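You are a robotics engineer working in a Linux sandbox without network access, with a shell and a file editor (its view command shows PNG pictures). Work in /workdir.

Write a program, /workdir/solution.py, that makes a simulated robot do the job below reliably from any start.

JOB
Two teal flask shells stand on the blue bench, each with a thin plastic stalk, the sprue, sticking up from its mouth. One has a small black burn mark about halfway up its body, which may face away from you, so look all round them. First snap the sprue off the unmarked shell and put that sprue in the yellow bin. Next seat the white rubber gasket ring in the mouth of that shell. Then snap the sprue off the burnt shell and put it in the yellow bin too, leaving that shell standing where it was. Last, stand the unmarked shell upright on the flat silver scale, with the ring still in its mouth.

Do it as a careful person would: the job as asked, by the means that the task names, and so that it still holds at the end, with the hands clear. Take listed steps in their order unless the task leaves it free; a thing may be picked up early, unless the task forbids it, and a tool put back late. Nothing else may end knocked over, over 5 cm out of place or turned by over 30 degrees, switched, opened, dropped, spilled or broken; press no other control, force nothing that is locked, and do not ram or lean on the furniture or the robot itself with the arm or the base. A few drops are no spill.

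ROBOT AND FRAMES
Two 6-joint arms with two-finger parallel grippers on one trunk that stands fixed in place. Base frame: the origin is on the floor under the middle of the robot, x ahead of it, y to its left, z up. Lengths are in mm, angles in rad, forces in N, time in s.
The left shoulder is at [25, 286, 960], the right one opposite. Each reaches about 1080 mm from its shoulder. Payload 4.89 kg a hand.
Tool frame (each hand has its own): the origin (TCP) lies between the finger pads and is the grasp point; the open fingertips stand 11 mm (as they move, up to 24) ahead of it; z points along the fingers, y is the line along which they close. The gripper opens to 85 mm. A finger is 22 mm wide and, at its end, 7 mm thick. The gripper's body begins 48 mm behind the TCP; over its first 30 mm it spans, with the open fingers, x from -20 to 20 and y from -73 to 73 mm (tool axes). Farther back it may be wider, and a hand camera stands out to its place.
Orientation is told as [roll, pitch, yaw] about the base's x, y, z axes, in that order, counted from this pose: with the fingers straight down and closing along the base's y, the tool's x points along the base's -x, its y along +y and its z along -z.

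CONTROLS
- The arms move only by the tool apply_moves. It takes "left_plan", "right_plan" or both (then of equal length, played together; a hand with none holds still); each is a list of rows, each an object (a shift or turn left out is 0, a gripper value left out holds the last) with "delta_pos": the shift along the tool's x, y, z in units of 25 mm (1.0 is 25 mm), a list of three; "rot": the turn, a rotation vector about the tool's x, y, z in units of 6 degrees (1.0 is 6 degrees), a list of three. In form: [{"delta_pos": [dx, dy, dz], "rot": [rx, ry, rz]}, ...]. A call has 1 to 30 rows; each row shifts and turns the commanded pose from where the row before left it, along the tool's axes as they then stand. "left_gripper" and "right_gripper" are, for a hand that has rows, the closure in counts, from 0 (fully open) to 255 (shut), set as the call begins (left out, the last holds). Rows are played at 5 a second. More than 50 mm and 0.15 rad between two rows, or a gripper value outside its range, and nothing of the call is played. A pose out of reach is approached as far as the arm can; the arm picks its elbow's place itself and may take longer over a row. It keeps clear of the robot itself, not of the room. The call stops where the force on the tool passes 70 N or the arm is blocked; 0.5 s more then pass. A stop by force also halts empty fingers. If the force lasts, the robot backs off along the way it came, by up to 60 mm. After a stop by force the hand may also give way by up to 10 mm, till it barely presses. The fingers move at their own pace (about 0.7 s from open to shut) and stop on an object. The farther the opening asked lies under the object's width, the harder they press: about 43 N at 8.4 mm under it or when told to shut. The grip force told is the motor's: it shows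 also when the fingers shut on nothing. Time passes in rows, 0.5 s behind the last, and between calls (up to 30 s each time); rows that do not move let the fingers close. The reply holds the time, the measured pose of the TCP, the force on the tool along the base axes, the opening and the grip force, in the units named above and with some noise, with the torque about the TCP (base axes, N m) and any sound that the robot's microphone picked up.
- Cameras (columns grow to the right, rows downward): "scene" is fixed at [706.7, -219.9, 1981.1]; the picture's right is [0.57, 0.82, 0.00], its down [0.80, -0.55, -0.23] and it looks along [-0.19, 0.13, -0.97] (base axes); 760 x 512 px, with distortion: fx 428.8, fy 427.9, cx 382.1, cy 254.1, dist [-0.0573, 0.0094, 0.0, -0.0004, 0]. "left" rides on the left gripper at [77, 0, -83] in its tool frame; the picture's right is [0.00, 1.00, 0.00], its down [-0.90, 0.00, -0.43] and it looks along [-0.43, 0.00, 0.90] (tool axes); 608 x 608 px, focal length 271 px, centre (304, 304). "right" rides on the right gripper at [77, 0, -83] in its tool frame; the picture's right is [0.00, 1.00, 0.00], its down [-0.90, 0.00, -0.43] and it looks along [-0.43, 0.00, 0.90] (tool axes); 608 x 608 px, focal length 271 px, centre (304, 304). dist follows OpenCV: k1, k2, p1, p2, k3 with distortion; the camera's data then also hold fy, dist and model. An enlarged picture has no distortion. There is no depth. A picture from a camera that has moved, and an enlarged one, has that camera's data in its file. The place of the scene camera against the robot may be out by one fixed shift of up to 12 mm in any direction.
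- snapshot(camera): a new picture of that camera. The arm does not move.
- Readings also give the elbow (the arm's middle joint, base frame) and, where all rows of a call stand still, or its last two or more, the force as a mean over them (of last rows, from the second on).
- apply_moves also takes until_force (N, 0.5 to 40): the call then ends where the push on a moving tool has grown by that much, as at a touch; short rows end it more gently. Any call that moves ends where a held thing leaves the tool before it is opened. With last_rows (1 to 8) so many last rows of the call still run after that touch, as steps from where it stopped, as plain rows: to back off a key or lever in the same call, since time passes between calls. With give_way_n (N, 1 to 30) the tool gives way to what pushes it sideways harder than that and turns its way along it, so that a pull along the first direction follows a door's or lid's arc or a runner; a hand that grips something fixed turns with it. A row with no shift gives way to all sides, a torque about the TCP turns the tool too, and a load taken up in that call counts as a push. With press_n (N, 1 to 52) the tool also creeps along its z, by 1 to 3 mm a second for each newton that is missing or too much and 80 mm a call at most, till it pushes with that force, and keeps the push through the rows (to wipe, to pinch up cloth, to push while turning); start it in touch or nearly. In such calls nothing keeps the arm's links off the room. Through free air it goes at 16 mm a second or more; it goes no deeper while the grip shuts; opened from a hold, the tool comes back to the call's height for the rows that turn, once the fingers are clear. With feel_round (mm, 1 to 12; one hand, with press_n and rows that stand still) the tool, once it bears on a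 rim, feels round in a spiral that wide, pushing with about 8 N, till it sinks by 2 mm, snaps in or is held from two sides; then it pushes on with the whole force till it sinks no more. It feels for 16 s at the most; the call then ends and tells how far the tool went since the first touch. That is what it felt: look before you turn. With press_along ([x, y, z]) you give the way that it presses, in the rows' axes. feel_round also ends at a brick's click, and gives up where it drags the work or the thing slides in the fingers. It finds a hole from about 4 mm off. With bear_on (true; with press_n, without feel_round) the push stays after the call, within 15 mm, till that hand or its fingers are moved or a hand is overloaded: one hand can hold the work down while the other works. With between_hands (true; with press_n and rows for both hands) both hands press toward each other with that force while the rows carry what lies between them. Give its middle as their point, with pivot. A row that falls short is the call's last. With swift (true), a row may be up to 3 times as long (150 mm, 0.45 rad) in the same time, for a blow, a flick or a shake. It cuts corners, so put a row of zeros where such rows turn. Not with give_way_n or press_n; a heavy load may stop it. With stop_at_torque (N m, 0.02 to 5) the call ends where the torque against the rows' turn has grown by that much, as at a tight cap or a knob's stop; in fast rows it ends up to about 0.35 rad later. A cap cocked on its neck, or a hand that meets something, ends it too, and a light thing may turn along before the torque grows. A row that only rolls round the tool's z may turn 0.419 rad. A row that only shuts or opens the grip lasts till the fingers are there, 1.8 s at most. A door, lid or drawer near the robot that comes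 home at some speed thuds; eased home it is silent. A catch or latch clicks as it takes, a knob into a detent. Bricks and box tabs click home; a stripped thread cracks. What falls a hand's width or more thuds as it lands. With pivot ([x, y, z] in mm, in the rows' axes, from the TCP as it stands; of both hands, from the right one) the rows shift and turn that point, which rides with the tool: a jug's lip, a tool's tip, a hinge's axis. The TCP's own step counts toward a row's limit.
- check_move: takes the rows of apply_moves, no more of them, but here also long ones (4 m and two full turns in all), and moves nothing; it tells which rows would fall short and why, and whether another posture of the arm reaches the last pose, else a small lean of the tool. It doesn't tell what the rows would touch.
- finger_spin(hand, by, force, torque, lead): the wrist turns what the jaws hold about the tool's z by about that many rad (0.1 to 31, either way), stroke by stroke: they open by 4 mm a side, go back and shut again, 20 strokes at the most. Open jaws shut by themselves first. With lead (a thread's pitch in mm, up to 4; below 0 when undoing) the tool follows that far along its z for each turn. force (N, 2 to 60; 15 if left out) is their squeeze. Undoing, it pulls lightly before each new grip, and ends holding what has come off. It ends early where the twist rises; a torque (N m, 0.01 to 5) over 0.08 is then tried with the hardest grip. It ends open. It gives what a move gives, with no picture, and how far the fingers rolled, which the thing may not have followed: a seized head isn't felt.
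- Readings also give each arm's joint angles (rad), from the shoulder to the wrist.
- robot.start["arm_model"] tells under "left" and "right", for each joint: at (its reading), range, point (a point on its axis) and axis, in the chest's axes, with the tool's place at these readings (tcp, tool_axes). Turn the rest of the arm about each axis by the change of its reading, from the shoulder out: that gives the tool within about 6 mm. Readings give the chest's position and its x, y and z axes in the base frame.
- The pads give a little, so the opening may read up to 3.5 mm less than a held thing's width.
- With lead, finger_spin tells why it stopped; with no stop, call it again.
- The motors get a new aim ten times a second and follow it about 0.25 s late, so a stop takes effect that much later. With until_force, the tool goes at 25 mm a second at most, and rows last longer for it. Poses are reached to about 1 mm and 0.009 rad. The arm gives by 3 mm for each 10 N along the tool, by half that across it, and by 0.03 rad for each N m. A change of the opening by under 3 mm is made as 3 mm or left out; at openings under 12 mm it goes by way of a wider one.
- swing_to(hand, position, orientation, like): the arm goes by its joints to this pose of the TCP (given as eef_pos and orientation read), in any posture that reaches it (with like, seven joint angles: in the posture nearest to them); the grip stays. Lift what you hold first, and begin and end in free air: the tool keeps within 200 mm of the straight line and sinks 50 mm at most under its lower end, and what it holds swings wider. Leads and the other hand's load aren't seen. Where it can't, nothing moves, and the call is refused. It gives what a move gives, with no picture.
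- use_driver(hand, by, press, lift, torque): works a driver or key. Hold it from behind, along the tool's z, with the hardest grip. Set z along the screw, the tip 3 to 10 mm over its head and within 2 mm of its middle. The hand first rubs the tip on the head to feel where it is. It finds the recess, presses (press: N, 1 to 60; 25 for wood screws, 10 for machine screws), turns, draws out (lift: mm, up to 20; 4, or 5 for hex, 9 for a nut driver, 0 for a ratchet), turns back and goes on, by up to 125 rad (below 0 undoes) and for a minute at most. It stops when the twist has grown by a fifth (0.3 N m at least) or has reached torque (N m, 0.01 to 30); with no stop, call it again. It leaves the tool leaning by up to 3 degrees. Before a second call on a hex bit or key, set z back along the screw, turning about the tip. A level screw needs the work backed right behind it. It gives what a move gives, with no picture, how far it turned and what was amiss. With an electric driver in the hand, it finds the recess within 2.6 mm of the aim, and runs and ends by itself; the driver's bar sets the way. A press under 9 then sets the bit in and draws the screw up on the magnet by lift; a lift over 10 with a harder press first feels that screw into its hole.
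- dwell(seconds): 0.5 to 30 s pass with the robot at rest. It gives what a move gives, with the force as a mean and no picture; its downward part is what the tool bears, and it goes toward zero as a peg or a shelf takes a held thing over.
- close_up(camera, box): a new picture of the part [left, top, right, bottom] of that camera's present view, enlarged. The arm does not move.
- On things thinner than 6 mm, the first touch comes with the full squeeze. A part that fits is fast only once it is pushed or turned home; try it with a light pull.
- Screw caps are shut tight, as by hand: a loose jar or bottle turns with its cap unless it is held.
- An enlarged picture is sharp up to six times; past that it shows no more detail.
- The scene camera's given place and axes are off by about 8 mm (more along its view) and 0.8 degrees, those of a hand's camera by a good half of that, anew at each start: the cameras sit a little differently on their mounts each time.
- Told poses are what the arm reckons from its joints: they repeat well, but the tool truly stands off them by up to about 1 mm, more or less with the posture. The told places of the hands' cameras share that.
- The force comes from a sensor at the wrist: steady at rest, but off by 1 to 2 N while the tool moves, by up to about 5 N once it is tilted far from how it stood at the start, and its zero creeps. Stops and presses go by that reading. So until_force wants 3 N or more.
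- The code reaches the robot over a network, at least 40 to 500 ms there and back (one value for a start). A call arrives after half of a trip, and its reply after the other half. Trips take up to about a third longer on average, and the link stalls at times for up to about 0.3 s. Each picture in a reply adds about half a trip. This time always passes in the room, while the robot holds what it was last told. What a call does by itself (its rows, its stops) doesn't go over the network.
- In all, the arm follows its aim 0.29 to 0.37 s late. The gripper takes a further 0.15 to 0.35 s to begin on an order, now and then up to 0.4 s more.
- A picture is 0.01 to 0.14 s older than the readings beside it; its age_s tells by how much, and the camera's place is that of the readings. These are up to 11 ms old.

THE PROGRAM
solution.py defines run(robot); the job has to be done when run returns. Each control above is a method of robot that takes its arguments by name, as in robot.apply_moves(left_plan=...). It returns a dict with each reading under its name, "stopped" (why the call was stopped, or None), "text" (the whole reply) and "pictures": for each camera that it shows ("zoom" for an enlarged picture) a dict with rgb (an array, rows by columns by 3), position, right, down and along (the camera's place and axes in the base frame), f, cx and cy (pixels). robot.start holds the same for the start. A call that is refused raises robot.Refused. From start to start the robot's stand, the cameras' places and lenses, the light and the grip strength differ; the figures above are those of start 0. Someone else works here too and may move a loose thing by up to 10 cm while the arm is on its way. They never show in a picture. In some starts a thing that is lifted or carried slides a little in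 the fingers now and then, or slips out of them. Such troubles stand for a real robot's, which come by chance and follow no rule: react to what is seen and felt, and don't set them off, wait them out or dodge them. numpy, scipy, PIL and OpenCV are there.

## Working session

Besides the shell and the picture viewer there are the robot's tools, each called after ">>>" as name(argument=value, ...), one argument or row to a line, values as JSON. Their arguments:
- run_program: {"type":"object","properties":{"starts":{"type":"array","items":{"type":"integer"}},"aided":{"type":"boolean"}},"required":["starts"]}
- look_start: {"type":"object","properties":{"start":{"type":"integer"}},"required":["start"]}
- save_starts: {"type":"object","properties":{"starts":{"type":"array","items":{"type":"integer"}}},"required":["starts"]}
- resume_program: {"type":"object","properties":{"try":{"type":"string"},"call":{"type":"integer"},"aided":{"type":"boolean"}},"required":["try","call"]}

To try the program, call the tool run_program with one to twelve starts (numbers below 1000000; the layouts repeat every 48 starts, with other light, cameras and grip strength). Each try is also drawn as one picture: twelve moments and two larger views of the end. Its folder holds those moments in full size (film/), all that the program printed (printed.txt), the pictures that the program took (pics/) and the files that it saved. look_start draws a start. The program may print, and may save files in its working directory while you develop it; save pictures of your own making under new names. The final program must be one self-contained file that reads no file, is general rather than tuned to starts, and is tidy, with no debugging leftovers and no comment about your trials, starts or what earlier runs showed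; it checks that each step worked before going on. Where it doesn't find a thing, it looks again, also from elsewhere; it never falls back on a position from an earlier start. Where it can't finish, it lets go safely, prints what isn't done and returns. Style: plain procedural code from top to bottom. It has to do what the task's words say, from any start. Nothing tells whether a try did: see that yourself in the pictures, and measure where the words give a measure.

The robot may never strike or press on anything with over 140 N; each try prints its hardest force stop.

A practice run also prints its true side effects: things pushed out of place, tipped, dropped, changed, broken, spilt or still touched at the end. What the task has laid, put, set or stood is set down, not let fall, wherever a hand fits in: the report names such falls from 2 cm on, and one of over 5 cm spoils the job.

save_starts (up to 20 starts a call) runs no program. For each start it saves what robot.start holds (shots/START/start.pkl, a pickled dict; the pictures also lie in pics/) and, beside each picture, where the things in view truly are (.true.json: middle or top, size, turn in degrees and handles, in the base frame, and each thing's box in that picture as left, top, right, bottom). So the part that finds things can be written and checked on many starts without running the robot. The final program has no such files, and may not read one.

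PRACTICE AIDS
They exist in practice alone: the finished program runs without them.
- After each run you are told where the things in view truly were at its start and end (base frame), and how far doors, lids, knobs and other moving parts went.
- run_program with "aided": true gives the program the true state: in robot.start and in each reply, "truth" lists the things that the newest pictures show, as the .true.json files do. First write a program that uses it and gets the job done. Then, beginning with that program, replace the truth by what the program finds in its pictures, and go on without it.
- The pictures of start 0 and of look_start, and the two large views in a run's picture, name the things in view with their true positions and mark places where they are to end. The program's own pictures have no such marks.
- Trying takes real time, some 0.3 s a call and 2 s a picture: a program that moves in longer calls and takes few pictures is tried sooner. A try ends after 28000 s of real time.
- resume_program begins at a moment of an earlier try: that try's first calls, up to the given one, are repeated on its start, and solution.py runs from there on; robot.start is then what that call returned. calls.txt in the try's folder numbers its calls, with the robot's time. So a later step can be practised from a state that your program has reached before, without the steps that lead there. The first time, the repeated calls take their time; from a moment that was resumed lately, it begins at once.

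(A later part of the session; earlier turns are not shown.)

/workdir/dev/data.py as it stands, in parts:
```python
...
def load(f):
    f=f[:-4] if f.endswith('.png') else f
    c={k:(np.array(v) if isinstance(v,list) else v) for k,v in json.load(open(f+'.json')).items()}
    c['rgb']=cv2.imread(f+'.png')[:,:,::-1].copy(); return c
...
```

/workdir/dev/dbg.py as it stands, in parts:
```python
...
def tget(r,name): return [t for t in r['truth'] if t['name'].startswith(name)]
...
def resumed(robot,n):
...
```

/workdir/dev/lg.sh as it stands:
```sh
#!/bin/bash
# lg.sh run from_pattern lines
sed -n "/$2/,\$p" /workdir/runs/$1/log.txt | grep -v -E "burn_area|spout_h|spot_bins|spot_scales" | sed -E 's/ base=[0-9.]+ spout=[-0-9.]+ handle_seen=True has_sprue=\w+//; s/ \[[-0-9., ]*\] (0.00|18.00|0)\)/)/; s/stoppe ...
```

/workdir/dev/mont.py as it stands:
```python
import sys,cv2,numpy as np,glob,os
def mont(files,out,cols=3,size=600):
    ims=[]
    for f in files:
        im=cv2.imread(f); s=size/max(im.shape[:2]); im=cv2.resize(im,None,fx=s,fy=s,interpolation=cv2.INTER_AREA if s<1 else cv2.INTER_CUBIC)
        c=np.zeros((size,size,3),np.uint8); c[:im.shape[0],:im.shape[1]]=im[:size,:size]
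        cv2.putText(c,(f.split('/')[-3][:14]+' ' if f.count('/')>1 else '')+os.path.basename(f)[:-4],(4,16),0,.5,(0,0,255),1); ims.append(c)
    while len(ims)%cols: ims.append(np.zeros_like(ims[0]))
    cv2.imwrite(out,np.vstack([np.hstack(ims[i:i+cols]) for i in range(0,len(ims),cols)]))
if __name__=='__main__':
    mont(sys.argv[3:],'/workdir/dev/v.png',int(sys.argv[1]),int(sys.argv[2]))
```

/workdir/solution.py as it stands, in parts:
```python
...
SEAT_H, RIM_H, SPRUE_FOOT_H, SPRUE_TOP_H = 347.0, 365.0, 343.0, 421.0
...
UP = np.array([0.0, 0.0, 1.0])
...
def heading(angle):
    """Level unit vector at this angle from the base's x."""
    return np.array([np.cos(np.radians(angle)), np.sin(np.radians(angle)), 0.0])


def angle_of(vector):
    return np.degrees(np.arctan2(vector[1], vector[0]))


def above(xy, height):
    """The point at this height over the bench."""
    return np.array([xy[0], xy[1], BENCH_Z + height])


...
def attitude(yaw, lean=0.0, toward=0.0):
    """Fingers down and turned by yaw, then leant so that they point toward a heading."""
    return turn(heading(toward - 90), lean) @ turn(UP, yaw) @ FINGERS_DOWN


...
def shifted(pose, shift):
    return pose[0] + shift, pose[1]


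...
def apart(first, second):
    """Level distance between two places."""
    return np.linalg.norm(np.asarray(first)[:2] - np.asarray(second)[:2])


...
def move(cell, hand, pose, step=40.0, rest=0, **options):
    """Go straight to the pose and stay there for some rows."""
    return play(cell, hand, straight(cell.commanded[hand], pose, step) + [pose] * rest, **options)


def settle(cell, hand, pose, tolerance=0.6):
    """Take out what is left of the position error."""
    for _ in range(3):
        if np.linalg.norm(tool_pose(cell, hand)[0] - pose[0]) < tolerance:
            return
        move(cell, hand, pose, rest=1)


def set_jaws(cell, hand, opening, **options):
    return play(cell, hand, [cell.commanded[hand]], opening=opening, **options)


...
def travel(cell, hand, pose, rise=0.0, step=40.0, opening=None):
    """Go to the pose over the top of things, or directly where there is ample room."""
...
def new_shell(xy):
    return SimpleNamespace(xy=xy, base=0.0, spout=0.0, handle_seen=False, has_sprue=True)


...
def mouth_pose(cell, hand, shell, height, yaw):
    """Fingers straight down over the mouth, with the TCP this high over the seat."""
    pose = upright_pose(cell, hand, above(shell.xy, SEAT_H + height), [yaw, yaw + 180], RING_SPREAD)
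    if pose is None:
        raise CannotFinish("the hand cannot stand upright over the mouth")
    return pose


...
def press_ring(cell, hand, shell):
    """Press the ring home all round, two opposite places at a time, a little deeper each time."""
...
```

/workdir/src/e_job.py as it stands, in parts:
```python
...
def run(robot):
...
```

>>> run_program(
  starts=[20,22,24,26,27,29,30,31,32,33],
  aided=true,
)

```text
start 20: the program ran to its end; ended at 408 s after 203 calls; force stops 0; side effects: none; picture: runs/030_start20/film.png
truly, at the start (base frame, mm): untrimmed flask shell middle [585.0, 126.0, 903.0], turned -90.0 degrees; sprue middle [585.0, 150.0, 1102.0], turned -90.0 degrees; sample bin middle [580.0, -100.0, 782.0], turned 0.0 degrees; gasket ring middle [650.0, 350.0, 723.0]; shell top [585.0, 150.0, 1067.0], turned -90.0 degrees; flask shell with a black burn mark middle [585.0, -374.0, 903.0], turned -90.0 degrees; sprue middle [585.0, -350.0, 1102.0], turned -90.0 degrees; bench scale middle [840.0, -240.0, 729.0], turned -90.0 degrees
truly, at the end (base frame, mm): untrimmed flask shell middle [839.0, -267.0, 921.0], turned -90.0 degrees; sprue middle [550.0, -119.0, 727.0], turned 176.0 degrees; sample bin middle [580.0, -100.0, 782.0], turned 0.0 degrees; gasket ring middle [839.0, -243.0, 1089.0]; shell top [839.0, -243.0, 1085.0], turned -90.0 degrees; flask shell with a black burn mark middle [584.0, -374.0, 903.0], turned -90.0 degrees; sprue middle [580.0, -80.0, 732.0], turned 127.0 degrees; bench scale middle [840.0, -240.0, 729.0], turned -90.0 degrees
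truly, parts that move: power switch of the foil press turns from 0 (shut) to 90 (open) degrees: 90 at the start, 90 to 90 on the way, 90 at the end; air valve of the foil press turns from 90 (shut) to 0 (open) degrees: 0 at the start, 0 to 0 on the way, 0 at the end; bench scale tare button slides from 0 (shut) to 2 (open) mm: -0 at the start, -0 to -0 on the way, -0 at the end; stamp button of the foil press slides from 0 (shut) to 6 (open) mm: -0 at the start, -0 to -0 on the way, -0 at the end; dwell switch of the foil press turns from 0 (shut) to 90 (open) degrees: 0 at the start, 0 to 0 on the way, 0 at the end; stop button of the foil press slides from 0 (shut) to 6 (open) mm: -0 at the start, -0 to -0 on the way, -0 at the end; heat switch of the foil press turns from 0 (shut) to 90 (open) degrees: 90 at the start, 90 to 90 on the way, 90 at the end; heated die of the foil press slides from 0 (shut) to 56 (open) mm: -0 at the start, -0 to -0 on the way, -0 at the end
The job is done.
t 408.3 {}

start 22: the program ran to its end; ended at 395 s after 204 calls; force stops 0; side effects: none; picture: runs/030_start22/film.png
truly, at the start (base frame, mm): untrimmed flask shell middle [635.0, 176.0, 903.0], turned -90.0 degrees; sprue middle [635.0, 200.0, 1102.0], turned -90.0 degrees; sample bin middle [630.0, -50.0, 782.0], turned 0.0 degrees; gasket ring middle [700.0, 400.0, 723.0]; shell top [635.0, 200.0, 1067.0], turned -90.0 degrees; flask shell with a black burn mark middle [635.0, -324.0, 903.0], turned -90.0 degrees; sprue middle [635.0, -300.0, 1102.0], turned -90.0 degrees; bench scale middle [890.0, -190.0, 729.0], turned -90.0 degrees
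truly, at the end (base frame, mm): untrimmed flask shell middle [889.0, -212.0, 921.0], turned -90.0 degrees; sprue middle [593.0, -69.0, 727.0], turned 166.0 degrees; sample bin middle [630.0, -50.0, 782.0], turned 0.0 degrees; gasket ring middle [889.0, -188.0, 1090.0]; shell top [889.0, -188.0, 1085.0], turned -90.0 degrees; flask shell with a black burn mark middle [636.0, -324.0, 903.0], turned -89.0 degrees; sprue middle [605.0, -41.0, 734.0], turned 115.0 degrees; bench scale middle [890.0, -190.0, 729.0], turned -90.0 degrees
truly, parts that move: power switch of the foil press turns from 0 (shut) to 90 (open) degrees: 90 at the start, 90 to 90 on the way, 90 at the end; air valve of the foil press turns from 90 (shut) to 0 (open) degrees: 0 at the start, 0 to 0 on the way, 0 at the end; bench scale tare button slides from 0 (shut) to 2 (open) mm: -0 at the start, -0 to -0 on the way, -0 at the end; stamp button of the foil press slides from 0 (shut) to 6 (open) mm: -0 at the start, -0 to -0 on the way, -0 at the end; dwell switch of the foil press turns from 0 (shut) to 90 (open) degrees: 0 at the start, 0 to 0 on the way, 0 at the end; stop button of the foil press slides from 0 (shut) to 6 (open) mm: -0 at the start, -0 to -0 on the way, -0 at the end; heat switch of the foil press turns from 0 (shut) to 90 (open) degrees: 90 at the start, 90 to 90 on the way, 90 at the end; heated die of the foil press slides from 0 (shut) to 56 (open) mm: -0 at the start, -0 to -0 on the way, -0 at the end
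The job is done.
t 394.7 {}

start 24: the program ran to its end; ended at 430 s after 210 calls; force stops 0; side effects: none; picture: runs/030_start24/film.png
truly, at the start (base frame, mm): untrimmed flask shell middle [635.0, 126.0, 903.0], turned -90.0 degrees; sprue middle [635.0, 150.0, 1102.0], turned -90.0 degrees; sample bin middle [630.0, -100.0, 782.0], turned 0.0 degrees; gasket ring middle [700.0, 350.0, 723.0]; shell top [635.0, 150.0, 1067.0], turned -90.0 degrees; flask shell with a black burn mark middle [635.0, -374.0, 903.0], turned -90.0 degrees; sprue middle [635.0, -350.0, 1102.0], turned -90.0 degrees; bench scale middle [890.0, -240.0, 729.0], turned -90.0 degrees
truly, at the end (base frame, mm): untrimmed flask shell middle [887.0, -261.0, 921.0], turned -106.0 degrees; sprue middle [595.0, -119.0, 727.0], turned 174.0 degrees; sample bin middle [630.0, -100.0, 782.0], turned 0.0 degrees; gasket ring middle [894.0, -237.0, 1090.0]; shell top [894.0, -237.0, 1085.0], turned -106.0 degrees; flask shell with a black burn mark middle [636.0, -374.0, 903.0], turned -90.0 degrees; sprue middle [619.0, -75.0, 727.0], turned 77.0 degrees; bench scale middle [890.0, -240.0, 729.0], turned -90.0 degrees
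truly, parts that move: power switch of the foil press turns from 0 (shut) to 90 (open) degrees: 90 at the start, 90 to 90 on the way, 90 at the end; air valve of the foil press turns from 90 (shut) to 0 (open) degrees: 0 at the start, 0 to 0 on the way, 0 at the end; bench scale tare button slides from 0 (shut) to 2 (open) mm: -0 at the start, -0 to -0 on the way, -0 at the end; stamp button of the foil press slides from 0 (shut) to 6 (open) mm: -0 at the start, -0 to -0 on the way, -0 at the end; dwell switch of the foil press turns from 0 (shut) to 90 (open) degrees: 0 at the start, 0 to 0 on the way, 0 at the end; stop button of the foil press slides from 0 (shut) to 6 (open) mm: -0 at the start, -0 to -0 on the way, -0 at the end; heat switch of the foil press turns from 0 (shut) to 90 (open) degrees: 90 at the start, 90 to 90 on the way, 90 at the end
The job is done.
t 430.1 {}

start 26: the program ran to its end; ended at 447 s after 209 calls; force stops 0; side effects: none; picture: runs/030_start26/film.png
truly, at the start (base frame, mm): untrimmed flask shell middle [585.0, 176.0, 903.0], turned -90.0 degrees; sprue middle [585.0, 200.0, 1102.0], turned -90.0 degrees; sample bin middle [580.0, -50.0, 782.0], turned 0.0 degrees; gasket ring middle [650.0, 400.0, 723.0]; shell top [585.0, 200.0, 1067.0], turned -90.0 degrees; flask shell with a black burn mark middle [585.0, -324.0, 903.0], turned -90.0 degrees; sprue middle [585.0, -300.0, 1102.0], turned -90.0 degrees; bench scale middle [840.0, -190.0, 729.0], turned -90.0 degrees
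truly, at the end (base frame, mm): untrimmed flask shell middle [842.0, -214.0, 921.0], turned -90.0 degrees; sprue middle [546.0, -70.0, 727.0], turned 171.0 degrees; sample bin middle [580.0, -50.0, 782.0], turned 0.0 degrees; gasket ring middle [842.0, -190.0, 1090.0]; shell top [842.0, -190.0, 1085.0], turned -90.0 degrees; flask shell with a black burn mark middle [585.0, -324.0, 903.0], turned -90.0 degrees; sprue middle [554.0, -35.0, 734.0], turned 107.0 degrees; bench scale middle [840.0, -190.0, 729.0], turned -90.0 degrees
truly, parts that move: power switch of the foil press turns from 0 (shut) to 90 (open) degrees: 90 at the start, 90 to 90 on the way, 90 at the end; air valve of the foil press turns from 90 (shut) to 0 (open) degrees: 0 at the start, 0 to 0 on the way, 0 at the end; stamp button of the foil press slides from 0 (shut) to 6 (open) mm: -0 at the start, -0 to -0 on the way, -0 at the end; dwell switch of the foil press turns from 0 (shut) to 90 (open) degrees: 0 at the start, 0 to 0 on the way, 0 at the end; stop button of the foil press slides from 0 (shut) to 6 (open) mm: -0 at the start, -0 to -0 on the way, -0 at the end; bench scale tare button slides from 0 (shut) to 2 (open) mm: -0 at the start, -0 to -0 on the way, -0 at the end; heat switch of the foil press turns from 0 (shut) to 90 (open) degrees: 90 at the start, 90 to 90 on the way, 90 at the end
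The job is done.
t 446.9 {}

start 27: the program ran to its end; ended at 385 s after 196 calls; force stops 0; side effects: none; picture: runs/030_start27/film.png
truly, at the start (base frame, mm): untrimmed flask shell middle [635.0, 176.0, 903.0], turned -90.0 degrees; sprue middle [635.0, 200.0, 1102.0], turned -90.0 degrees; sample bin middle [630.0, -50.0, 782.0], turned 0.0 degrees; gasket ring middle [700.0, 400.0, 723.0]; shell top [635.0, 200.0, 1067.0], turned -90.0 degrees; flask shell with a black burn mark middle [635.0, -324.0, 903.0], turned -90.0 degrees; sprue middle [635.0, -300.0, 1102.0], turned -90.0 degrees; bench scale middle [890.0, -190.0, 729.0], turned -90.0 degrees
truly, at the end (base frame, mm): untrimmed flask shell middle [887.0, -216.0, 921.0], turned -91.0 degrees; sprue middle [597.0, -70.0, 727.0], turned 175.0 degrees; sample bin middle [630.0, -50.0, 782.0], turned 0.0 degrees; gasket ring middle [887.0, -191.0, 1089.0]; shell top [887.0, -192.0, 1085.0], turned -91.0 degrees; flask shell with a black burn mark middle [636.0, -324.0, 903.0], turned -90.0 degrees; sprue middle [606.0, -34.0, 733.0], turned 114.0 degrees; bench scale middle [890.0, -190.0, 729.0], turned -90.0 degrees
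truly, parts that move: power switch of the foil press turns from 0 (shut) to 90 (open) degrees: 90 at the start, 90 to 90 on the way, 90 at the end; air valve of the foil press turns from 90 (shut) to 0 (open) degrees: 0 at the start, 0 to 0 on the way, 0 at the end; bench scale tare button slides from 0 (shut) to 2 (open) mm: -0 at the start, -0 to -0 on the way, -0 at the end; stamp button of the foil press slides from 0 (shut) to 6 (open) mm: -0 at the start, -0 to -0 on the way, -0 at the end; dwell switch of the foil press turns from 0 (shut) to 90 (open) degrees: 0 at the start, 0 to 0 on the way, 0 at the end; stop button of the foil press slides from 0 (shut) to 6 (open) mm: -0 at the start, -0 to -0 on the way, -0 at the end; heat switch of the foil press turns from 0 (shut) to 90 (open) degrees: 90 at the start, 90 to 90 on the way, 90 at the end; heated die of the foil press slides from 0 (shut) to 56 (open) mm: -0 at the start, -0 to -0 on the way, -0 at the end
The job is done.
t 385.1 {}

start 29: the program ran to its end; ended at 508 s after 260 calls; force stops 0; side effects: none; picture: runs/030_start29/film.png
truly, at the start (base frame, mm): untrimmed flask shell middle [635.0, 126.0, 903.0], turned -90.0 degrees; sprue middle [635.0, 150.0, 1102.0], turned -90.0 degrees; sample bin middle [630.0, -100.0, 782.0], turned 0.0 degrees; gasket ring middle [700.0, 350.0, 723.0]; shell top [635.0, 150.0, 1067.0], turned -90.0 degrees; flask shell with a black burn mark middle [635.0, -374.0, 903.0], turned -90.0 degrees; sprue middle [635.0, -350.0, 1102.0], turned -90.0 degrees; bench scale middle [890.0, -240.0, 729.0], turned -90.0 degrees
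truly, at the end (base frame, mm): untrimmed flask shell middle [883.0, -260.0, 921.0], turned -105.0 degrees; sprue middle [595.0, -119.0, 727.0], turned 174.0 degrees; sample bin middle [630.0, -100.0, 782.0], turned 0.0 degrees; gasket ring middle [889.0, -237.0, 1091.0]; shell top [889.0, -237.0, 1085.0], turned -105.0 degrees; flask shell with a black burn mark middle [635.0, -374.0, 903.0], turned -90.0 degrees; sprue middle [611.0, -61.0, 727.0], turned 84.0 degrees; bench scale middle [890.0, -240.0, 729.0], turned -90.0 degrees
truly, parts that move: power switch of the foil press turns from 0 (shut) to 90 (open) degrees: 90 at the start, 90 to 90 on the way, 90 at the end; air valve of the foil press turns from 90 (shut) to 0 (open) degrees: 0 at the start, 0 to 0 on the way, 0 at the end; bench scale tare button slides from 0 (shut) to 2 (open) mm: -0 at the start, -0 to -0 on the way, -0 at the end; stamp button of the foil press slides from 0 (shut) to 6 (open) mm: -0 at the start, -0 to -0 on the way, -0 at the end; dwell switch of the foil press turns from 0 (shut) to 90 (open) degrees: 0 at the start, 0 to 0 on the way, 0 at the end; stop button of the foil press slides from 0 (shut) to 6 (open) mm: -0 at the start, -0 to -0 on the way, -0 at the end; heat switch of the foil press turns from 0 (shut) to 90 (open) degrees: 90 at the start, 90 to 90 on the way, 90 at the end; heated die of the foil press slides from 0 (shut) to 56 (open) mm: -0 at the start, -0 to -0 on the way, -0 at the end
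c 128 ['stopped in row 4 (left hand): the held thing left the tool; the commanded pose is now the measured one']
The job is done.
t 508.1 {'pick_up_ring': 2, 'take_ring': 3, 'put_ring_down': 1, 'find': 20}

start 30: the program ran to its end; ended at 506 s after 211 calls; force stops 1, the hardest at 70 N; side effects: ring is still touched; picture: runs/030_start30/film.png
truly, at the start (base frame, mm): untrimmed flask shell middle [585.0, 176.0, 903.0], turned -90.0 degrees; sprue middle [585.0, 200.0, 1102.0], turned -90.0 degrees; sample bin middle [580.0, -50.0, 782.0], turned 0.0 degrees; gasket ring middle [650.0, 400.0, 723.0]; shell top [585.0, 200.0, 1067.0], turned -90.0 degrees; flask shell with a black burn mark middle [585.0, -324.0, 903.0], turned -90.0 degrees; sprue middle [585.0, -300.0, 1102.0], turned -90.0 degrees; bench scale middle [840.0, -190.0, 729.0], turned -90.0 degrees
truly, at the end (base frame, mm): untrimmed flask shell middle [586.0, 176.0, 903.0], turned -91.0 degrees; sprue middle [543.0, -67.0, 727.0], turned 178.0 degrees; sample bin middle [580.0, -50.0, 782.0], turned 0.0 degrees; gasket ring middle [343.0, 583.0, 1264.0]; shell top [586.0, 200.0, 1067.0], turned -91.0 degrees; flask shell with a black burn mark middle [585.0, -324.0, 903.0], turned -90.0 degrees; sprue middle [585.0, -300.0, 1102.0], turned -90.0 degrees; bench scale middle [840.0, -190.0, 729.0], turned -90.0 degrees
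truly, parts that move: power switch of the foil press turns from 0 (shut) to 90 (open) degrees: 90 at the start, 90 to 90 on the way, 90 at the end; air valve of the foil press turns from 90 (shut) to 0 (open) degrees: 0 at the start, 0 to 0 on the way, 0 at the end; stamp button of the foil press slides from 0 (shut) to 6 (open) mm: -0 at the start, -0 to -0 on the way, -0 at the end; dwell switch of the foil press turns from 0 (shut) to 90 (open) degrees: 0 at the start, 0 to 0 on the way, 0 at the end; stop button of the foil press slides from 0 (shut) to 6 (open) mm: -0 at the start, -0 to -0 on the way, -0 at the end; bench scale tare button slides from 0 (shut) to 2 (open) mm: -0 at the start, -0 to -0 on the way, -0 at the end; heat switch of the foil press turns from 0 (shut) to 90 (open) degrees: 90 at the start, 90 to 90 on the way, 90 at the end; heated die of the foil press slides from 0 (shut) to 56 (open) mm: -0 at the start, -0 to -0 on the way, -0 at the end
c 208 ['stopped in row 4 (left hand): the force on the tool passed its limit at 70 N (the readings are from after the stop); the commanded pose is now the measured one']
Stopped because the arm met something on its way: the ring is not seated; the burnt shell's sprue is not in the bin; the unmarked shell is not on the scale.
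t 505.4 {'snap_sprue': 1, 'pick_up_ring': 7, 'take_ring': 6, 'put_ring_down': 6, 'press_ring': 0, 'carry_shell': 0, 'find_bin': 2, 'find': 20}

start 31: the program ran to its end; ended at 413 s after 203 calls; force stops 0; side effects: none; picture: runs/030_start31/film.png
truly, at the start (base frame, mm): untrimmed flask shell middle [635.0, 176.0, 903.0], turned -90.0 degrees; sprue middle [635.0, 200.0, 1102.0], turned -90.0 degrees; sample bin middle [630.0, -50.0, 782.0], turned 0.0 degrees; gasket ring middle [700.0, 400.0, 723.0]; shell top [635.0, 200.0, 1067.0], turned -90.0 degrees; flask shell with a black burn mark middle [635.0, -324.0, 903.0], turned -90.0 degrees; sprue middle [635.0, -300.0, 1102.0], turned -90.0 degrees; bench scale middle [890.0, -190.0, 729.0], turned -90.0 degrees
truly, at the end (base frame, mm): untrimmed flask shell middle [891.0, -215.0, 921.0], turned -89.0 degrees; sprue middle [603.0, -73.0, 727.0], turned -178.0 degrees; sample bin middle [630.0, -50.0, 782.0], turned 0.0 degrees; gasket ring middle [891.0, -191.0, 1089.0]; shell top [891.0, -191.0, 1085.0], turned -89.0 degrees; flask shell with a black burn mark middle [635.0, -324.0, 903.0], turned -90.0 degrees; sprue middle [614.0, -50.0, 732.0], turned 119.0 degrees; bench scale middle [890.0, -190.0, 729.0], turned -90.0 degrees
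truly, parts that move: power switch of the foil press turns from 0 (shut) to 90 (open) degrees: 90 at the start, 90 to 90 on the way, 90 at the end; air valve of the foil press turns from 90 (shut) to 0 (open) degrees: 0 at the start, 0 to 0 on the way, 0 at the end; bench scale tare button slides from 0 (shut) to 2 (open) mm: -0 at the start, -0 to -0 on the way, -0 at the end; stamp button of the foil press slides from 0 (shut) to 6 (open) mm: -0 at the start, -0 to -0 on the way, -0 at the end; dwell switch of the foil press turns from 0 (shut) to 90 (open) degrees: 0 at the start, 0 to 0 on the way, 0 at the end; stop button of the foil press slides from 0 (shut) to 6 (open) mm: -0 at the start, -0 to -0 on the way, -0 at the end; heat switch of the foil press turns from 0 (shut) to 90 (open) degrees: 90 at the start, 90 to 90 on the way, 90 at the end
The job is done.
t 412.7 {}

start 32: the program ran to its end; ended at 393 s after 205 calls; force stops 0; side effects: none; picture: runs/030_start32/film.png
truly, at the start (base frame, mm): untrimmed flask shell middle [635.0, 226.0, 903.0], turned -90.0 degrees; sprue middle [635.0, 250.0, 1102.0], turned -90.0 degrees; sample bin middle [630.0, 0.0, 782.0], turned 0.0 degrees; gasket ring middle [700.0, 450.0, 723.0]; shell top [635.0, 250.0, 1067.0], turned -90.0 degrees; flask shell with a black burn mark middle [635.0, -274.0, 903.0], turned -90.0 degrees; sprue middle [635.0, -250.0, 1102.0], turned -90.0 degrees; bench scale middle [890.0, -140.0, 729.0], turned -90.0 degrees
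truly, at the end (base frame, mm): untrimmed flask shell middle [885.0, -162.0, 921.0], turned -105.0 degrees; sprue middle [614.0, -18.0, 727.0], turned -168.0 degrees; sample bin middle [630.0, 0.0, 782.0], turned 0.0 degrees; gasket ring middle [891.0, -139.0, 1090.0]; shell top [891.0, -139.0, 1085.0], turned -105.0 degrees; flask shell with a black burn mark middle [634.0, -274.0, 903.0], turned -90.0 degrees; sprue middle [616.0, 13.0, 733.0], turned 103.0 degrees; bench scale middle [890.0, -140.0, 729.0], turned -90.0 degrees
truly, parts that move: power switch of the foil press turns from 0 (shut) to 90 (open) degrees: 90 at the start, 90 to 90 on the way, 90 at the end; air valve of the foil press turns from 90 (shut) to 0 (open) degrees: 0 at the start, 0 to 0 on the way, 0 at the end; bench scale tare button slides from 0 (shut) to 2 (open) mm: -0 at the start, -0 to -0 on the way, -0 at the end; stamp button of the foil press slides from 0 (shut) to 6 (open) mm: -0 at the start, -0 to -0 on the way, -0 at the end; dwell switch of the foil press turns from 0 (shut) to 90 (open) degrees: 0 at the start, 0 to 0 on the way, 0 at the end; stop button of the foil press slides from 0 (shut) to 6 (open) mm: -0 at the start, -0 to -0 on the way, -0 at the end; heat switch of the foil press turns from 0 (shut) to 90 (open) degrees: 90 at the start, 90 to 90 on the way, 90 at the end; heated die of the foil press slides from 0 (shut) to 56 (open) mm: -0 at the start, -0 to -0 on the way, -0 at the end
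The job is done.
t 392.9 {}

start 33: the program ran to its end; ended at 458 s after 208 calls; force stops 0; side effects: none; picture: runs/030_start33/film.png
truly, at the start (base frame, mm): untrimmed flask shell middle [635.0, 126.0, 903.0], turned -90.0 degrees; sprue middle [635.0, 150.0, 1102.0], turned -90.0 degrees; sample bin middle [630.0, -100.0, 782.0], turned 0.0 degrees; gasket ring middle [700.0, 350.0, 723.0]; shell top [635.0, 150.0, 1067.0], turned -90.0 degrees; flask shell with a black burn mark middle [635.0, -374.0, 903.0], turned -90.0 degrees; sprue middle [635.0, -350.0, 1102.0], turned -90.0 degrees; bench scale middle [890.0, -240.0, 729.0], turned -90.0 degrees
truly, at the end (base frame, mm): untrimmed flask shell middle [883.0, -263.0, 921.0], turned -105.0 degrees; sprue middle [600.0, -119.0, 727.0], turned 176.0 degrees; sample bin middle [630.0, -100.0, 782.0], turned 0.0 degrees; gasket ring middle [889.0, -239.0, 1091.0]; shell top [889.0, -239.0, 1085.0], turned -105.0 degrees; flask shell with a black burn mark middle [635.0, -374.0, 903.0], turned -90.0 degrees; sprue middle [601.0, -74.0, 727.0], turned 89.0 degrees; bench scale middle [890.0, -240.0, 729.0], turned -90.0 degrees
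truly, parts that move: power switch of the foil press turns from 0 (shut) to 90 (open) degrees: 90 at the start, 90 to 90 on the way, 90 at the end; air valve of the foil press turns from 90 (shut) to 0 (open) degrees: 0 at the start, 0 to 0 on the way, 0 at the end; bench scale tare button slides from 0 (shut) to 2 (open) mm: -0 at the start, -0 to -0 on the way, -0 at the end; stamp button of the foil press slides from 0 (shut) to 6 (open) mm: -0 at the start, -0 to -0 on the way, -0 at the end; dwell switch of the foil press turns from 0 (shut) to 90 (open) degrees: 0 at the start, 0 to 0 on the way, 0 at the end; stop button of the foil press slides from 0 (shut) to 6 (open) mm: -0 at the start, -0 to -0 on the way, -0 at the end; heat switch of the foil press turns from 0 (shut) to 90 (open) degrees: 90 at the start, 90 to 90 on the way, 90 at the end; heated die of the foil press slides from 0 (shut) to 56 (open) mm: -0 at the start, -0 to -0 on the way, -0 at the end
The job is done.
t 457.4 {}
```

```bash
cd /workdir; dev/lg.sh 030_start30 " trim(" 200 135 | grep -v -E "measure_m|is_seated|gasket_fit|across|left shell|touch [0-9]|spot_rings" | awk 'NR<16 || /c(19[0-9]|2[0-9][0-9]) /' | head -40; python3 - <<'E'
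import glob,json,numpy as np,subprocess
P=[f for f in sorted(glob.glob('runs/030_start30/pics/*_left.png')) if json.load(open(f[:-3]+'json'))['position'][2]<1000]
subprocess.run(['python3','dev/mont.py','4','380']+P[:4]+P[-3:]+[sorted(glob.glob('runs/030_start30/film/*'))[-1]])
E
```

```text
 173.4 c73 trim({xy=[583.0, 200.9]}) -> None
 188.3 c80 find(left ring 210.00 None) -> {xy=[648.8, 401.2] yaw=0 score=0.49}
 207.4 c90    truth gasket ring [650.0, 401.0, 759.0] None None
 209.2 c90 take_ring(left ([648.4, 400.4, 744.0],M)) -> None
 209.2 c90 pick_up_ring(left) -> None
 209.2 c91 ring_on_fingers(pic ([648.6, 400.5, 778.7],M)) -> False
 209.2 c92    truth gasket ring [651.0, 401.0, 1020.0] None None
 216.9 c93    truth gasket ring [651.0, 400.0, 759.0] None None
 222.4 c95    truth gasket ring [649.0, 401.0, 724.0] None None
 225.8 c95 touch_down(left ([648.4, 400.4, 744.0],M) 5) -> False at [647.7, 400.8, 743.9]
 229.6 c97 put_ring_down(left) -> None
 240.8 c102 find(left ring 210.00 [648.4, 400.4]) -> {xy=[646.1, 402.7] yaw=0 score=0.47}
 258.4 c111    truth gasket ring [648.0, 402.0, 759.0] None None
 260.2 c111 take_ring(left ([646.8, 401.8, 744.0],M)) -> None
 260.2 c111 pick_up_ring(left) -> None
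 461.6 c195    truth gasket ring [644.0, 407.0, 759.0] None None
 463.4 c195 take_ring(left ([642.4, 406.9, 744.0],M)) -> None
 463.4 c195 pick_up_ring(left) -> None
 463.4 c196 ring_on_fingers(pic ([642.0, 407.1, 778.7],M)) -> False
 463.4 c197    truth gasket ring [645.0, 407.0, 1019.0] None None
 471.1 c198    truth gasket ring [645.0, 406.0, 759.0] None None
 476.6 c200    truth gasket ring [645.0, 407.0, 724.0] None None
 480.0 c200 touch_down(left ([642.4, 406.9, 744.0],M) 5) -> False at [643.2, 407.1, 743.9]
 480.0 c201    truth gasket ring [647.0, 404.0, 723.0] None None
 481.8 c202    truth gasket ring [646.0, 409.0, 741.0] None None
 483.6 c202 put_ring_down(left) -> None
 483.6 c203    truth gasket ring [663.0, 238.0, 1165.0] None None
 488.7 c206    truth gasket ring [721.0, 444.0, 818.0] None None
 494.8 c207    truth gasket ring [722.0, 443.0, 820.0] None None
 494.8 c208 !! ['stopped in row 4 (left hand): the force on the tool passed its limit at 70 N (the readings are from after the stop); t
 494.8 c208    truth gasket ring [808.0, 475.0, 821.0] None None
 497.3 c208 find RAISED CannotFinish('the arm met something on its way')
 497.3 c208 pick_up_ring RAISED CannotFinish('the arm met something on its way')
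 498.5 c210    truth gasket ring [346.0, 584.0, 1266.0] None None
 504.0 c211    truth gasket ring [343.0, 583.0, 1263.0] None None
```

View /workdir/dev/v.png

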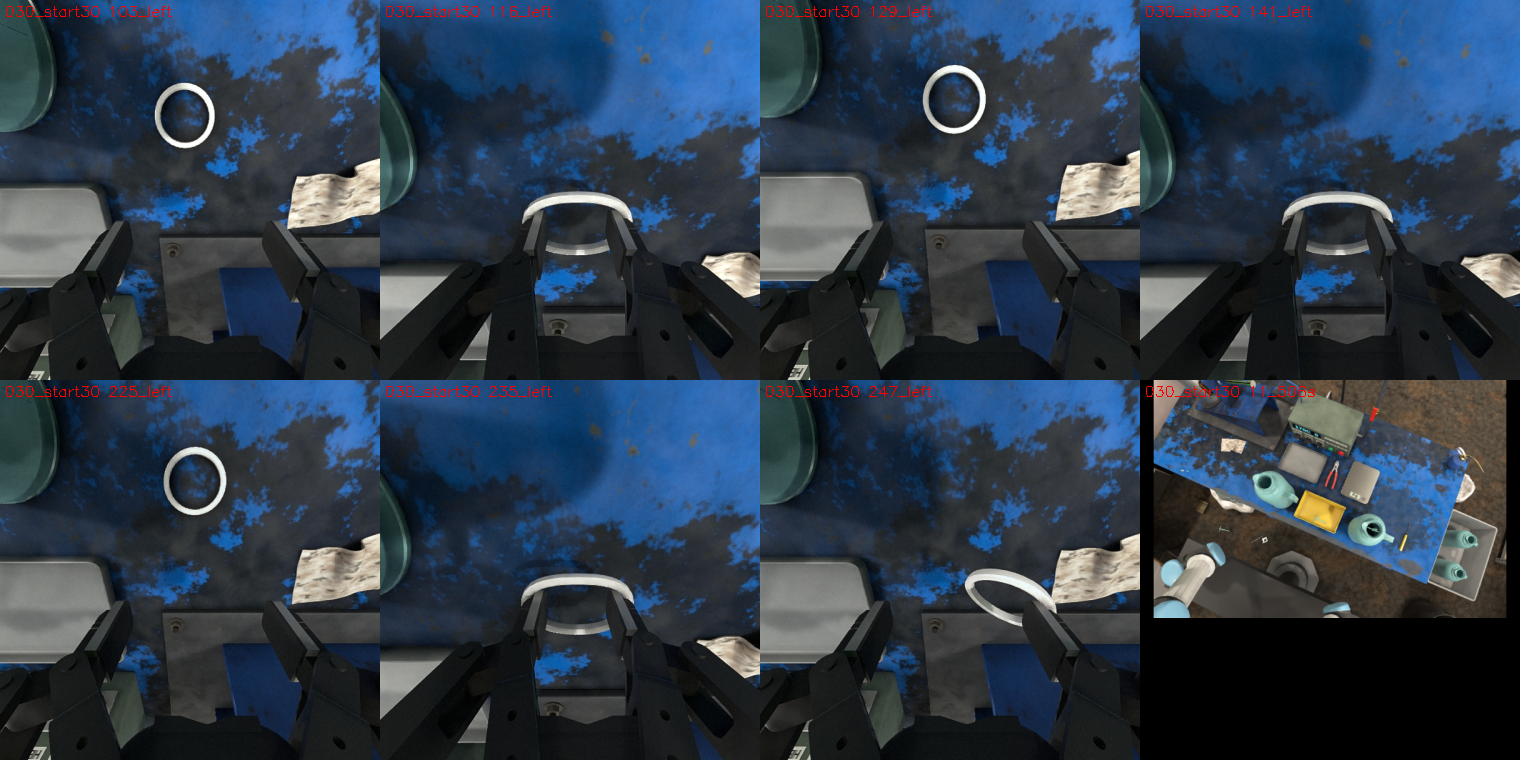

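```bash
cd /workdir; dev/lg.sh 030_start29 "lay_ring\|ring_on" 200 135 | grep -v -E "measure_m|is_seated|left shell|touch [0-9]|spot_rings|None None$" | head -24; grep -E "c(9[6-9]|10[0-9]|12[5-9]) .*truth gask" runs/030_start29/log.txt | cut -c1-70; grep -h gasket_fit runs/030_start{29,33,27}/log.txt | cut -d'>' -f2 | uniq | grep -v cover=0.0; python3 - <<'E'
import cv2,numpy as np
a=cv2.imread('runs/030_start30/pics/247_left.png')[280:440,310:530]; b=cv2.imread('runs/030_start30/pics/235_left.png')[280:440,200:420]
g=lambda x:cv2.resize(np.uint8(255*(x/255)**0.6),None,fx=3.3,fy=3.3,interpolation=cv2.INTER_CUBIC)
cv2.imwrite('dev/v.png',np.hstack([g(a),g(b)]))
E
```

```text
 184.0 c91 ring_on_fingers(pic ([700.8, 350.5, 778.5],M)) -> True
 196.3 c96 ring_on_fingers(pic ([636.6, 150.1, 1127.3],M)) -> True
 210.3 c106 touch_down(left ([636.4, 150.1, 1092.0],M) 3) -> True at [635.6, 150.0, 1096.0]
 213.3 c108 lay_ring(left {xy=[636.4, 150.1]}) -> None
 215.5 c111 gasket_fit({xy=[636.5, 151.1] radius=26.98}) -> {cover=0.17 xy=[636.4, 149.8] radius=28.21 misfit=4.26}
 215.5 c111 gasket_fit({xy=[636.5, 151.1] radius=26.98}) -> {cover=0.17 xy=[636.4, 149.8] radius=28.21 misfit=4.26}
 215.5 c111 across_bore({xy=[636.5, 151.1] radius=26.98}) -> [631.4, 145.2, 1067.0]
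 231.1 c120 take_ring(left ([636.4, 150.1, 1090.0],M)) -> None
 247.7 c126 touch_down(left ([700.8, 350.2, 744.0],M) 5) -> True at [701.0, 349.8, 747.5]
 249.4 c128 !! ['stopped in row 4 (left hand): the held thing left the tool; the commanded pose is now the measured one']
 250.7 c128 put_ring_down(left) -> None
 255.3 c131 gasket_fit({xy=[637.1, 150.9] radius=26.99}) -> {cover=0.00 xy=[637.0, 150.4] radius=29.41 misfit=2.03}
 255.3 c131 gasket_fit({xy=[637.1, 150.9] radius=26.99}) -> {cover=0.00 xy=[637.0, 150.4] radius=29.41 misfit=2.03}
 255.3 c131 across_bore({xy=[637.1, 150.9] radius=26.99}) -> None
 260.5 c133 find(left ring 210.00 [700.8, 350.2]) -> {xy=[706.0, 363.0] yaw=0 score=0.64}
 277.1 c142 take_ring(left ([706.6, 363.0, 744.0],M)) -> None
 277.1 c142 pick_up_ring(left) -> None
 277.1 c143 ring_on_fingers(pic ([706.4, 362.5, 778.2],M)) -> True
 289.5 c149 ring_on_fingers(pic ([636.7, 150.9, 1127.0],M)) -> True
 300.0 c156 touch_down(left ([637.0, 150.8, 1092.0],M) 3) -> True at [637.3, 150.6, 1102.6]
 302.9 c158 lay_ring(left {xy=[637.0, 150.8]}) -> None
 305.1 c161 gasket_fit({xy=[637.3, 151.1] radius=26.82}) -> {cover=1.00 xy=[637.3, 151.3] radius=32.93 misfit=0.51}
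 305.1 c161 gasket_fit({xy=[637.3, 151.1] radius=26.82}) -> {cover=1.00 xy=[637.3, 151.3] radius=32.93 misfit=0.51}
 305.1 c161 across_bore({xy=[637.3, 151.1] radius=26.82}) -> None
 196.3 c97    truth gasket ring [636.0, 149.0, 1094.0] None None
 197.8 c98    truth gasket ring [636.0, 149.0, 1089.0] None None
 199.0 c99    truth gasket ring [638.0, 154.0, 1076.0] None None
 202.4 c101    truth gasket ring [639.0, 154.0, 1074.0] None None
 210.3 c107    truth gasket ring [637.0, 156.0, 1063.0] None None
 211.7 c108    truth gasket ring [639.0, 160.0, 1081.0] None None
 213.3 c109    truth gasket ring [642.0, 158.0, 1078.0] None None
 247.7 c127    truth gasket ring [711.0, 357.0, 724.0] None None
 249.4 c128    truth gasket ring [706.0, 363.0, 723.0] None None
 {cover=0.17 xy=[636.4, 149.8] radius=28.21 misfit=4.26}
 {cover=1.00 xy=[637.3, 151.3] radius=32.93 misfit=0.51}
 {cover=1.00 xy=[637.5, 151.3] radius=30.84 misfit=0.33}
 {cover=1.00 xy=[636.7, 150.2] radius=30.77 misfit=0.30}
 {cover=1.00 xy=[888.9, -237.0] radius=30.76 misfit=0.21}
 {cover=1.00 xy=[637.0, 146.0] radius=31.62 misfit=0.35}
 {cover=1.00 xy=[637.2, 150.4] radius=30.66 misfit=0.33}
 {cover=1.00 xy=[636.5, 148.9] radius=30.67 misfit=0.15}
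 {cover=1.00 xy=[890.0, -239.8] radius=30.74 misfit=0.20}
 {cover=1.00 xy=[634.5, 198.2] radius=32.16 misfit=0.26}
 {cover=1.00 xy=[634.3, 200.7] radius=30.63 misfit=0.30}
 {cover=1.00 xy=[634.6, 200.5] radius=30.63 misfit=0.18}
 {cover=1.00 xy=[887.2, -191.9] radius=30.55 misfit=0.49}
```

View /workdir/dev/v.png

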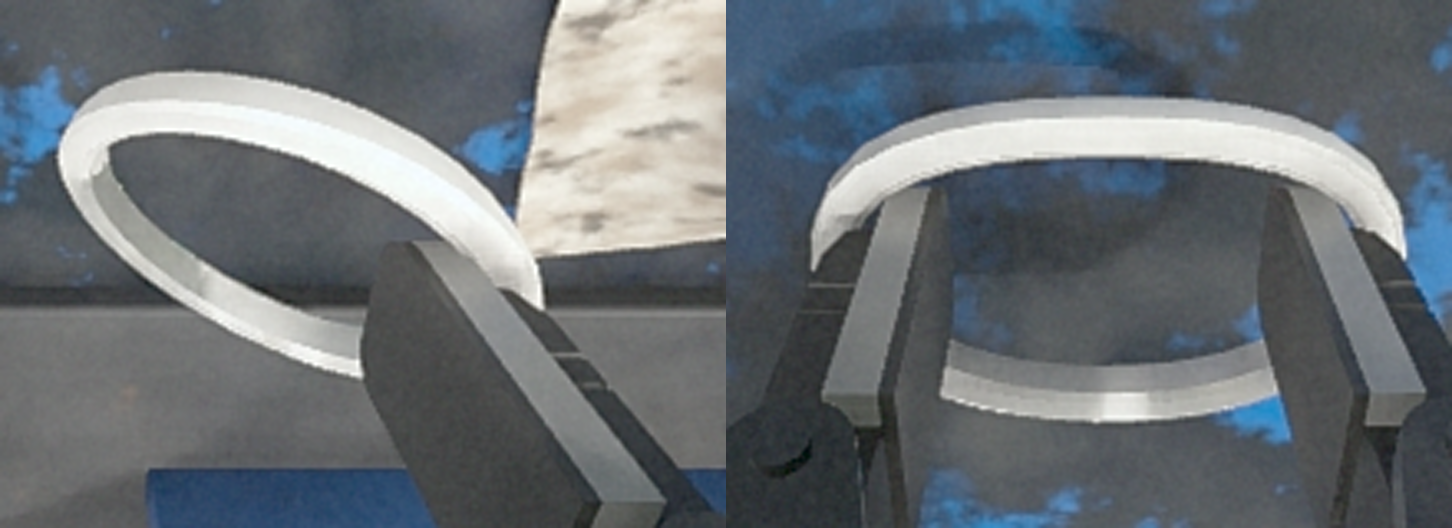

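```bash
cd /workdir; cat > dev/e18.py <<'E'

def run(robot):
    cell=resumed(robot,30); h='left'
    A=new_shell(np.array([586.,200.])); A.spout=90; A.has_sprue=False; cell.shells=[A]; cell.parked={'right'}
    R=attitude(90); rng=np.random.default_rng(SEED)
    def st():
        r=robot.snapshot(camera=h); t=tget(r,'gasket r')[0]; s=[x for x in tget(r,'shell') if x['top'][1]>0]
        if s: A.xy=np.array(s[0]['top'][:2])
        z=[c[2] for c in t['corners']]
        return np.array(t['centre']),int(max(z)-min(z))
    def Z(): return round(cell.reading[h+'_eef_pos'][2]-1067)
    def pick(g,W,press):
        top=shifted(g,35*UP); travel(cell,h,top,rise=30,opening=18); settle(cell,h,top)
        move(cell,h,g,step=10,rest=1,until_force=6)
        for w in (32,W): set_jaws(cell,h,w,in_touch=True)
        if press: move(cell,h,shifted(g,-5*UP),step=2,rest=1,until_force=6)
        move(cell,h,top,step=10)
    ring=np.array([650.,400])
    for W,press,steps in PLAN:
        pick((above(ring+rng.normal(0,1,2),23),R),W,press); c,tilt=st()
        out=f'W{W} p{press} {steps} held {Z()+1067-c[2]:.0f} tilt {tilt}'
        off=1.8*heading(rng.uniform(0,360))[:2]
        pose=(above(A.xy+off,SEAT_H+22),R); top=shifted(pose,40*UP)
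        travel(cell,h,top,step=30); settle(cell,h,top); move(cell,h,shifted(pose,24*UP),step=8)
        for w,F in steps:
            if w!=W: set_jaws(cell,h,w,in_touch=True)
            move(cell,h,pose,step=2,until_force=F,in_touch=True); c,tilt=st()
            out+=f' | tcp {Z()} F{cell.reading[h+"_ft_force"][2]:.0f} ring {c[2]-1067:.0f}/{tilt}'
        set_jaws(cell,h,22,in_touch=True); move(cell,h,top,step=10); c,tilt=st()
        print(out,f'=> off {apart(c,A.xy):.0f} z {c[2]-1067:.0f} tilt {tilt}')
        if c[2]<1060: return
        if c[2]<1090:
            pick((above(A.xy,max(c[2]-720+19,SEAT_H+23)),R),42,False); c,tilt=st()
            if c[2]<1092: print('not lifted',c); return
        g=(above([650,400],24),R); travel(cell,h,shifted(g,35*UP),rise=30,step=35); move(cell,h,shifted(g,3*UP),step=8,until_force=6)
        set_jaws(cell,h,22); move(cell,h,shifted(g,60*UP),step=15); c,tilt=st(); ring=c[:2]
        if c[2]>726: print('stuck',c); return
SEED=1
PLAN=[(41,1,[(41,3)]),(39,0,[(39,3)]),(39,0,[(39,8)]),(41,0,[(41,8)]),(41,0,[(41,8),(37,6)]),(39,0,[(39,14)]),(41,0,[(41,14)]),(41,0,[(41,22)])]
E
cat src/{a_head,b_arm,c_look,d_find,e_job}.py dev/dbg.py dev/e18.py > solution.py
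```

```text
(no output)
```

>>> resume_program(
  try="030_start30",
  call=80,
  aided=true,
)

```text
start 30: the program ran to its end; ended at 312 s after 62 calls; force stops 0; side effects: none; picture: runs/031_start30/film.png
truly, at the start (base frame, mm): untrimmed flask shell middle [585.0, 176.0, 903.0], turned -90.0 degrees; sprue middle [585.0, 200.0, 1102.0], turned -90.0 degrees; sample bin middle [580.0, -50.0, 782.0], turned 0.0 degrees; gasket ring middle [650.0, 400.0, 723.0]; shell top [585.0, 200.0, 1067.0], turned -90.0 degrees; flask shell with a black burn mark middle [585.0, -324.0, 903.0], turned -90.0 degrees; sprue middle [585.0, -300.0, 1102.0], turned -90.0 degrees; bench scale middle [840.0, -190.0, 729.0], turned -90.0 degrees
truly, at the end (base frame, mm): untrimmed flask shell middle [585.0, 176.0, 903.0], turned -91.0 degrees; sprue middle [543.0, -67.0, 727.0], turned 178.0 degrees; sample bin middle [580.0, -50.0, 782.0], turned 0.0 degrees; gasket ring middle [578.0, 196.0, 1076.0]; shell top [586.0, 200.0, 1067.0], turned -91.0 degrees; flask shell with a black burn mark middle [585.0, -324.0, 903.0], turned -90.0 degrees; sprue middle [585.0, -300.0, 1102.0], turned -90.0 degrees; bench scale middle [840.0, -190.0, 729.0], turned -90.0 degrees
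truly, parts that move: power switch of the foil press turns from 0 (shut) to 90 (open) degrees: 90 at the start, 90 to 90 on the way, 90 at the end; air valve of the foil press turns from 90 (shut) to 0 (open) degrees: 0 at the start, 0 to 0 on the way, 0 at the end; stamp button of the foil press slides from 0 (shut) to 6 (open) mm: -0 at the start, -0 to -0 on the way, -0 at the end; dwell switch of the foil press turns from 0 (shut) to 90 (open) degrees: 0 at the start, 0 to 0 on the way, 0 at the end; stop button of the foil press slides from 0 (shut) to 6 (open) mm: -0 at the start, -0 to -0 on the way, -0 at the end; bench scale tare button slides from 0 (shut) to 2 (open) mm: -0 at the start, -0 to -0 on the way, -0 at the end; heat switch of the foil press turns from 0 (shut) to 90 (open) degrees: 90 at the start, 90 to 90 on the way, 90 at the end; heated die of the foil press slides from 0 (shut) to 56 (open) mm: -0 at the start, -0 to -0 on the way, -0 at the end
W41 p1 [(41, 3)] held 19 tilt 0 | tcp 40 F2 ring 20/1 => off 1 z 13 tilt 1
W39 p0 [(39, 3)] held 20 tilt 1 | tcp 39 F1 ring 19/1 => off 1 z 10 tilt 10
not lifted [ 578.  196. 1076.]
```

```bash
cd /workdir; python3 - <<'E'
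s=open('dev/e18.py').read()
s=s.replace('''        if c[2]<1090:
            pick((above(A.xy,max(c[2]-720+19,SEAT_H+23)),R),42,False); c,tilt=st()
            if c[2]<1092: print('not lifted',c); return
''','''        for k in range(4):
            if c[2]>=1092: break
            t=tget(robot.snapshot(camera=h),'gasket r')[0]; C=np.array(t['corners']); hi=angle_of(((C[:,2]-C[:,2].mean())[:,None]*(C[:,:2]-C[:,:2].mean(0))).sum(0)) if tilt>3 else 90
            pick(mouth_pose(cell,h,A,max(c[2]-1067+16,23),hi),45,False); c,tilt=st()
            if c[2]<1092: print('   not lifted',c,tilt)
        if c[2]<1092: return
''').replace("PLAN=[(41,1,[(41,3)]),(39,0,[(39,3)]),","PLAN=[")
s=s.replace("PLAN=[(39,0,[(39,8)]),(41,0,[(41,8)]),(41,0,[(41,8),(37,6)]),(39,0,[(39,14)]),(41,0,[(41,14)]),(41,0,[(41,22)])]","PLAN=[(41,0,[(41,8)]),(41,0,[(41,8),(37,6)]),(39,0,[(39,8)]),(41,0,[(41,14)]),(39,0,[(39,14)]),(41,0,[(41,22)])]")
open('dev/e18.py','w').write(s)
E
cat src/{a_head,b_arm,c_look,d_find,e_job}.py dev/dbg.py dev/e18.py > solution.py
```

```text
(no output)
```

>>> resume_program(
  try="030_start30",
  call=80,
  aided=true,
)

```text
start 30: the program ran to its end; ended at 610 s after 189 calls; force stops 0; side effects: none; picture: runs/032_start30/film.png
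truly, at the start (base frame, mm): untrimmed flask shell middle [585.0, 176.0, 903.0], turned -90.0 degrees; sprue middle [585.0, 200.0, 1102.0], turned -90.0 degrees; sample bin middle [580.0, -50.0, 782.0], turned 0.0 degrees; gasket ring middle [650.0, 400.0, 723.0]; shell top [585.0, 200.0, 1067.0], turned -90.0 degrees; flask shell with a black burn mark middle [585.0, -324.0, 903.0], turned -90.0 degrees; sprue middle [585.0, -300.0, 1102.0], turned -90.0 degrees; bench scale middle [840.0, -190.0, 729.0], turned -90.0 degrees
truly, at the end (base frame, mm): untrimmed flask shell middle [586.0, 177.0, 903.0], turned -91.0 degrees; sprue middle [543.0, -67.0, 727.0], turned 178.0 degrees; sample bin middle [580.0, -50.0, 782.0], turned 0.0 degrees; gasket ring middle [639.0, 438.0, 723.0]; shell top [586.0, 201.0, 1067.0], turned -91.0 degrees; flask shell with a black burn mark middle [585.0, -324.0, 903.0], turned -90.0 degrees; sprue middle [585.0, -300.0, 1102.0], turned -90.0 degrees; bench scale middle [840.0, -190.0, 729.0], turned -90.0 degrees; white rag middle [745.0, 612.0, 724.0], its own corners [[758.0, 694.0, 728.0], [802.0, 549.0, 722.0], [718.0, 539.0, 724.0], [683.0, 662.0, 723.0]], 91% lying open; gasket tray middle [815.0, 170.0, 731.0], turned -90.0 degrees; power switch of the foil press middle [934.0, 255.0, 785.0], turned to 90.0 degrees (shut 0.0, open 90.0); heat switch of the foil press middle [934.0, 185.0, 785.0], turned to 90.0 degrees (shut 0.0, open 90.0); dwell switch of the foil press middle [934.0, 115.0, 785.0], turned to 0.0 degrees (shut 0.0, open 90.0)
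truly, parts that move: power switch of the foil press turns from 0 (shut) to 90 (open) degrees: 90 at the start, 90 to 90 on the way, 90 at the end; heat switch of the foil press turns from 0 (shut) to 90 (open) degrees: 90 at the start, 90 to 90 on the way, 90 at the end; dwell switch of the foil press turns from 0 (shut) to 90 (open) degrees: 0 at the start, 0 to 0 on the way, 0 at the end; stamp button of the foil press slides from 0 (shut) to 6 (open) mm: -0 at the start, -0 to -0 on the way, -0 at the end; heated die of the foil press slides from 0 (shut) to 56 (open) mm: -0 at the start, -0 to -0 on the way, -0 at the end
W41 p0 [(41, 8)] held 20 tilt 0 | tcp 39 F3 ring 19/1 => off 4 z 11 tilt 12
W41 p0 [(41, 8), (37, 6)] held 19 tilt 0 | tcp 38 F3 ring 20/3 | tcp 33 F3 ring 16/7 => off 5 z 7 tilt 25
W39 p0 [(39, 8)] held 20 tilt 0 | tcp 24 F6 ring 9/9 => off 1 z 13 tilt 3
W41 p0 [(41, 14)] held 20 tilt 0 | tcp 23 F5 ring 10/13 => off 0 z 8 tilt 9
W39 p0 [(39, 14)] held 20 tilt 0 | tcp 22 F3 ring 9/14 => off 1 z 8 tilt 11
W41 p0 [(41, 22)] held 20 tilt 1 | tcp 25 F6 ring 10/10 => off 1 z 11 tilt 9
```

```bash
cd /workdir; python3 - <<'E'
s=open('dev/e18.py').read()
s=s.replace("        if c[2]<1060: return\n","        press_ring(cell,h,A); c,tilt=st(); print(f'      pressed off {apart(c,A.xy):.0f} z {c[2]-1067:.0f} tilt {tilt}')\n        if c[2]<1060: return\n")
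s=s.replace("SEED=1","SEED=2").replace("SEAT_H+22),R); top=shifted(pose,40*UP)","SEAT_H+23),R); top=shifted(pose,40*UP)").replace("off=1.8*","off=2.3*").replace("c[2]-1067+16,23)","c[2]-1067+16,22)")
s=s[:s.index("PLAN=[")]+"PLAN=[(39,0,[(39,10)])]*7\n"
open('dev/e18.py','w').write(s)
E
cat src/{a_head,b_arm,c_look,d_find,e_job}.py dev/dbg.py dev/e18.py > solution.py
```

```text
(no output)
```

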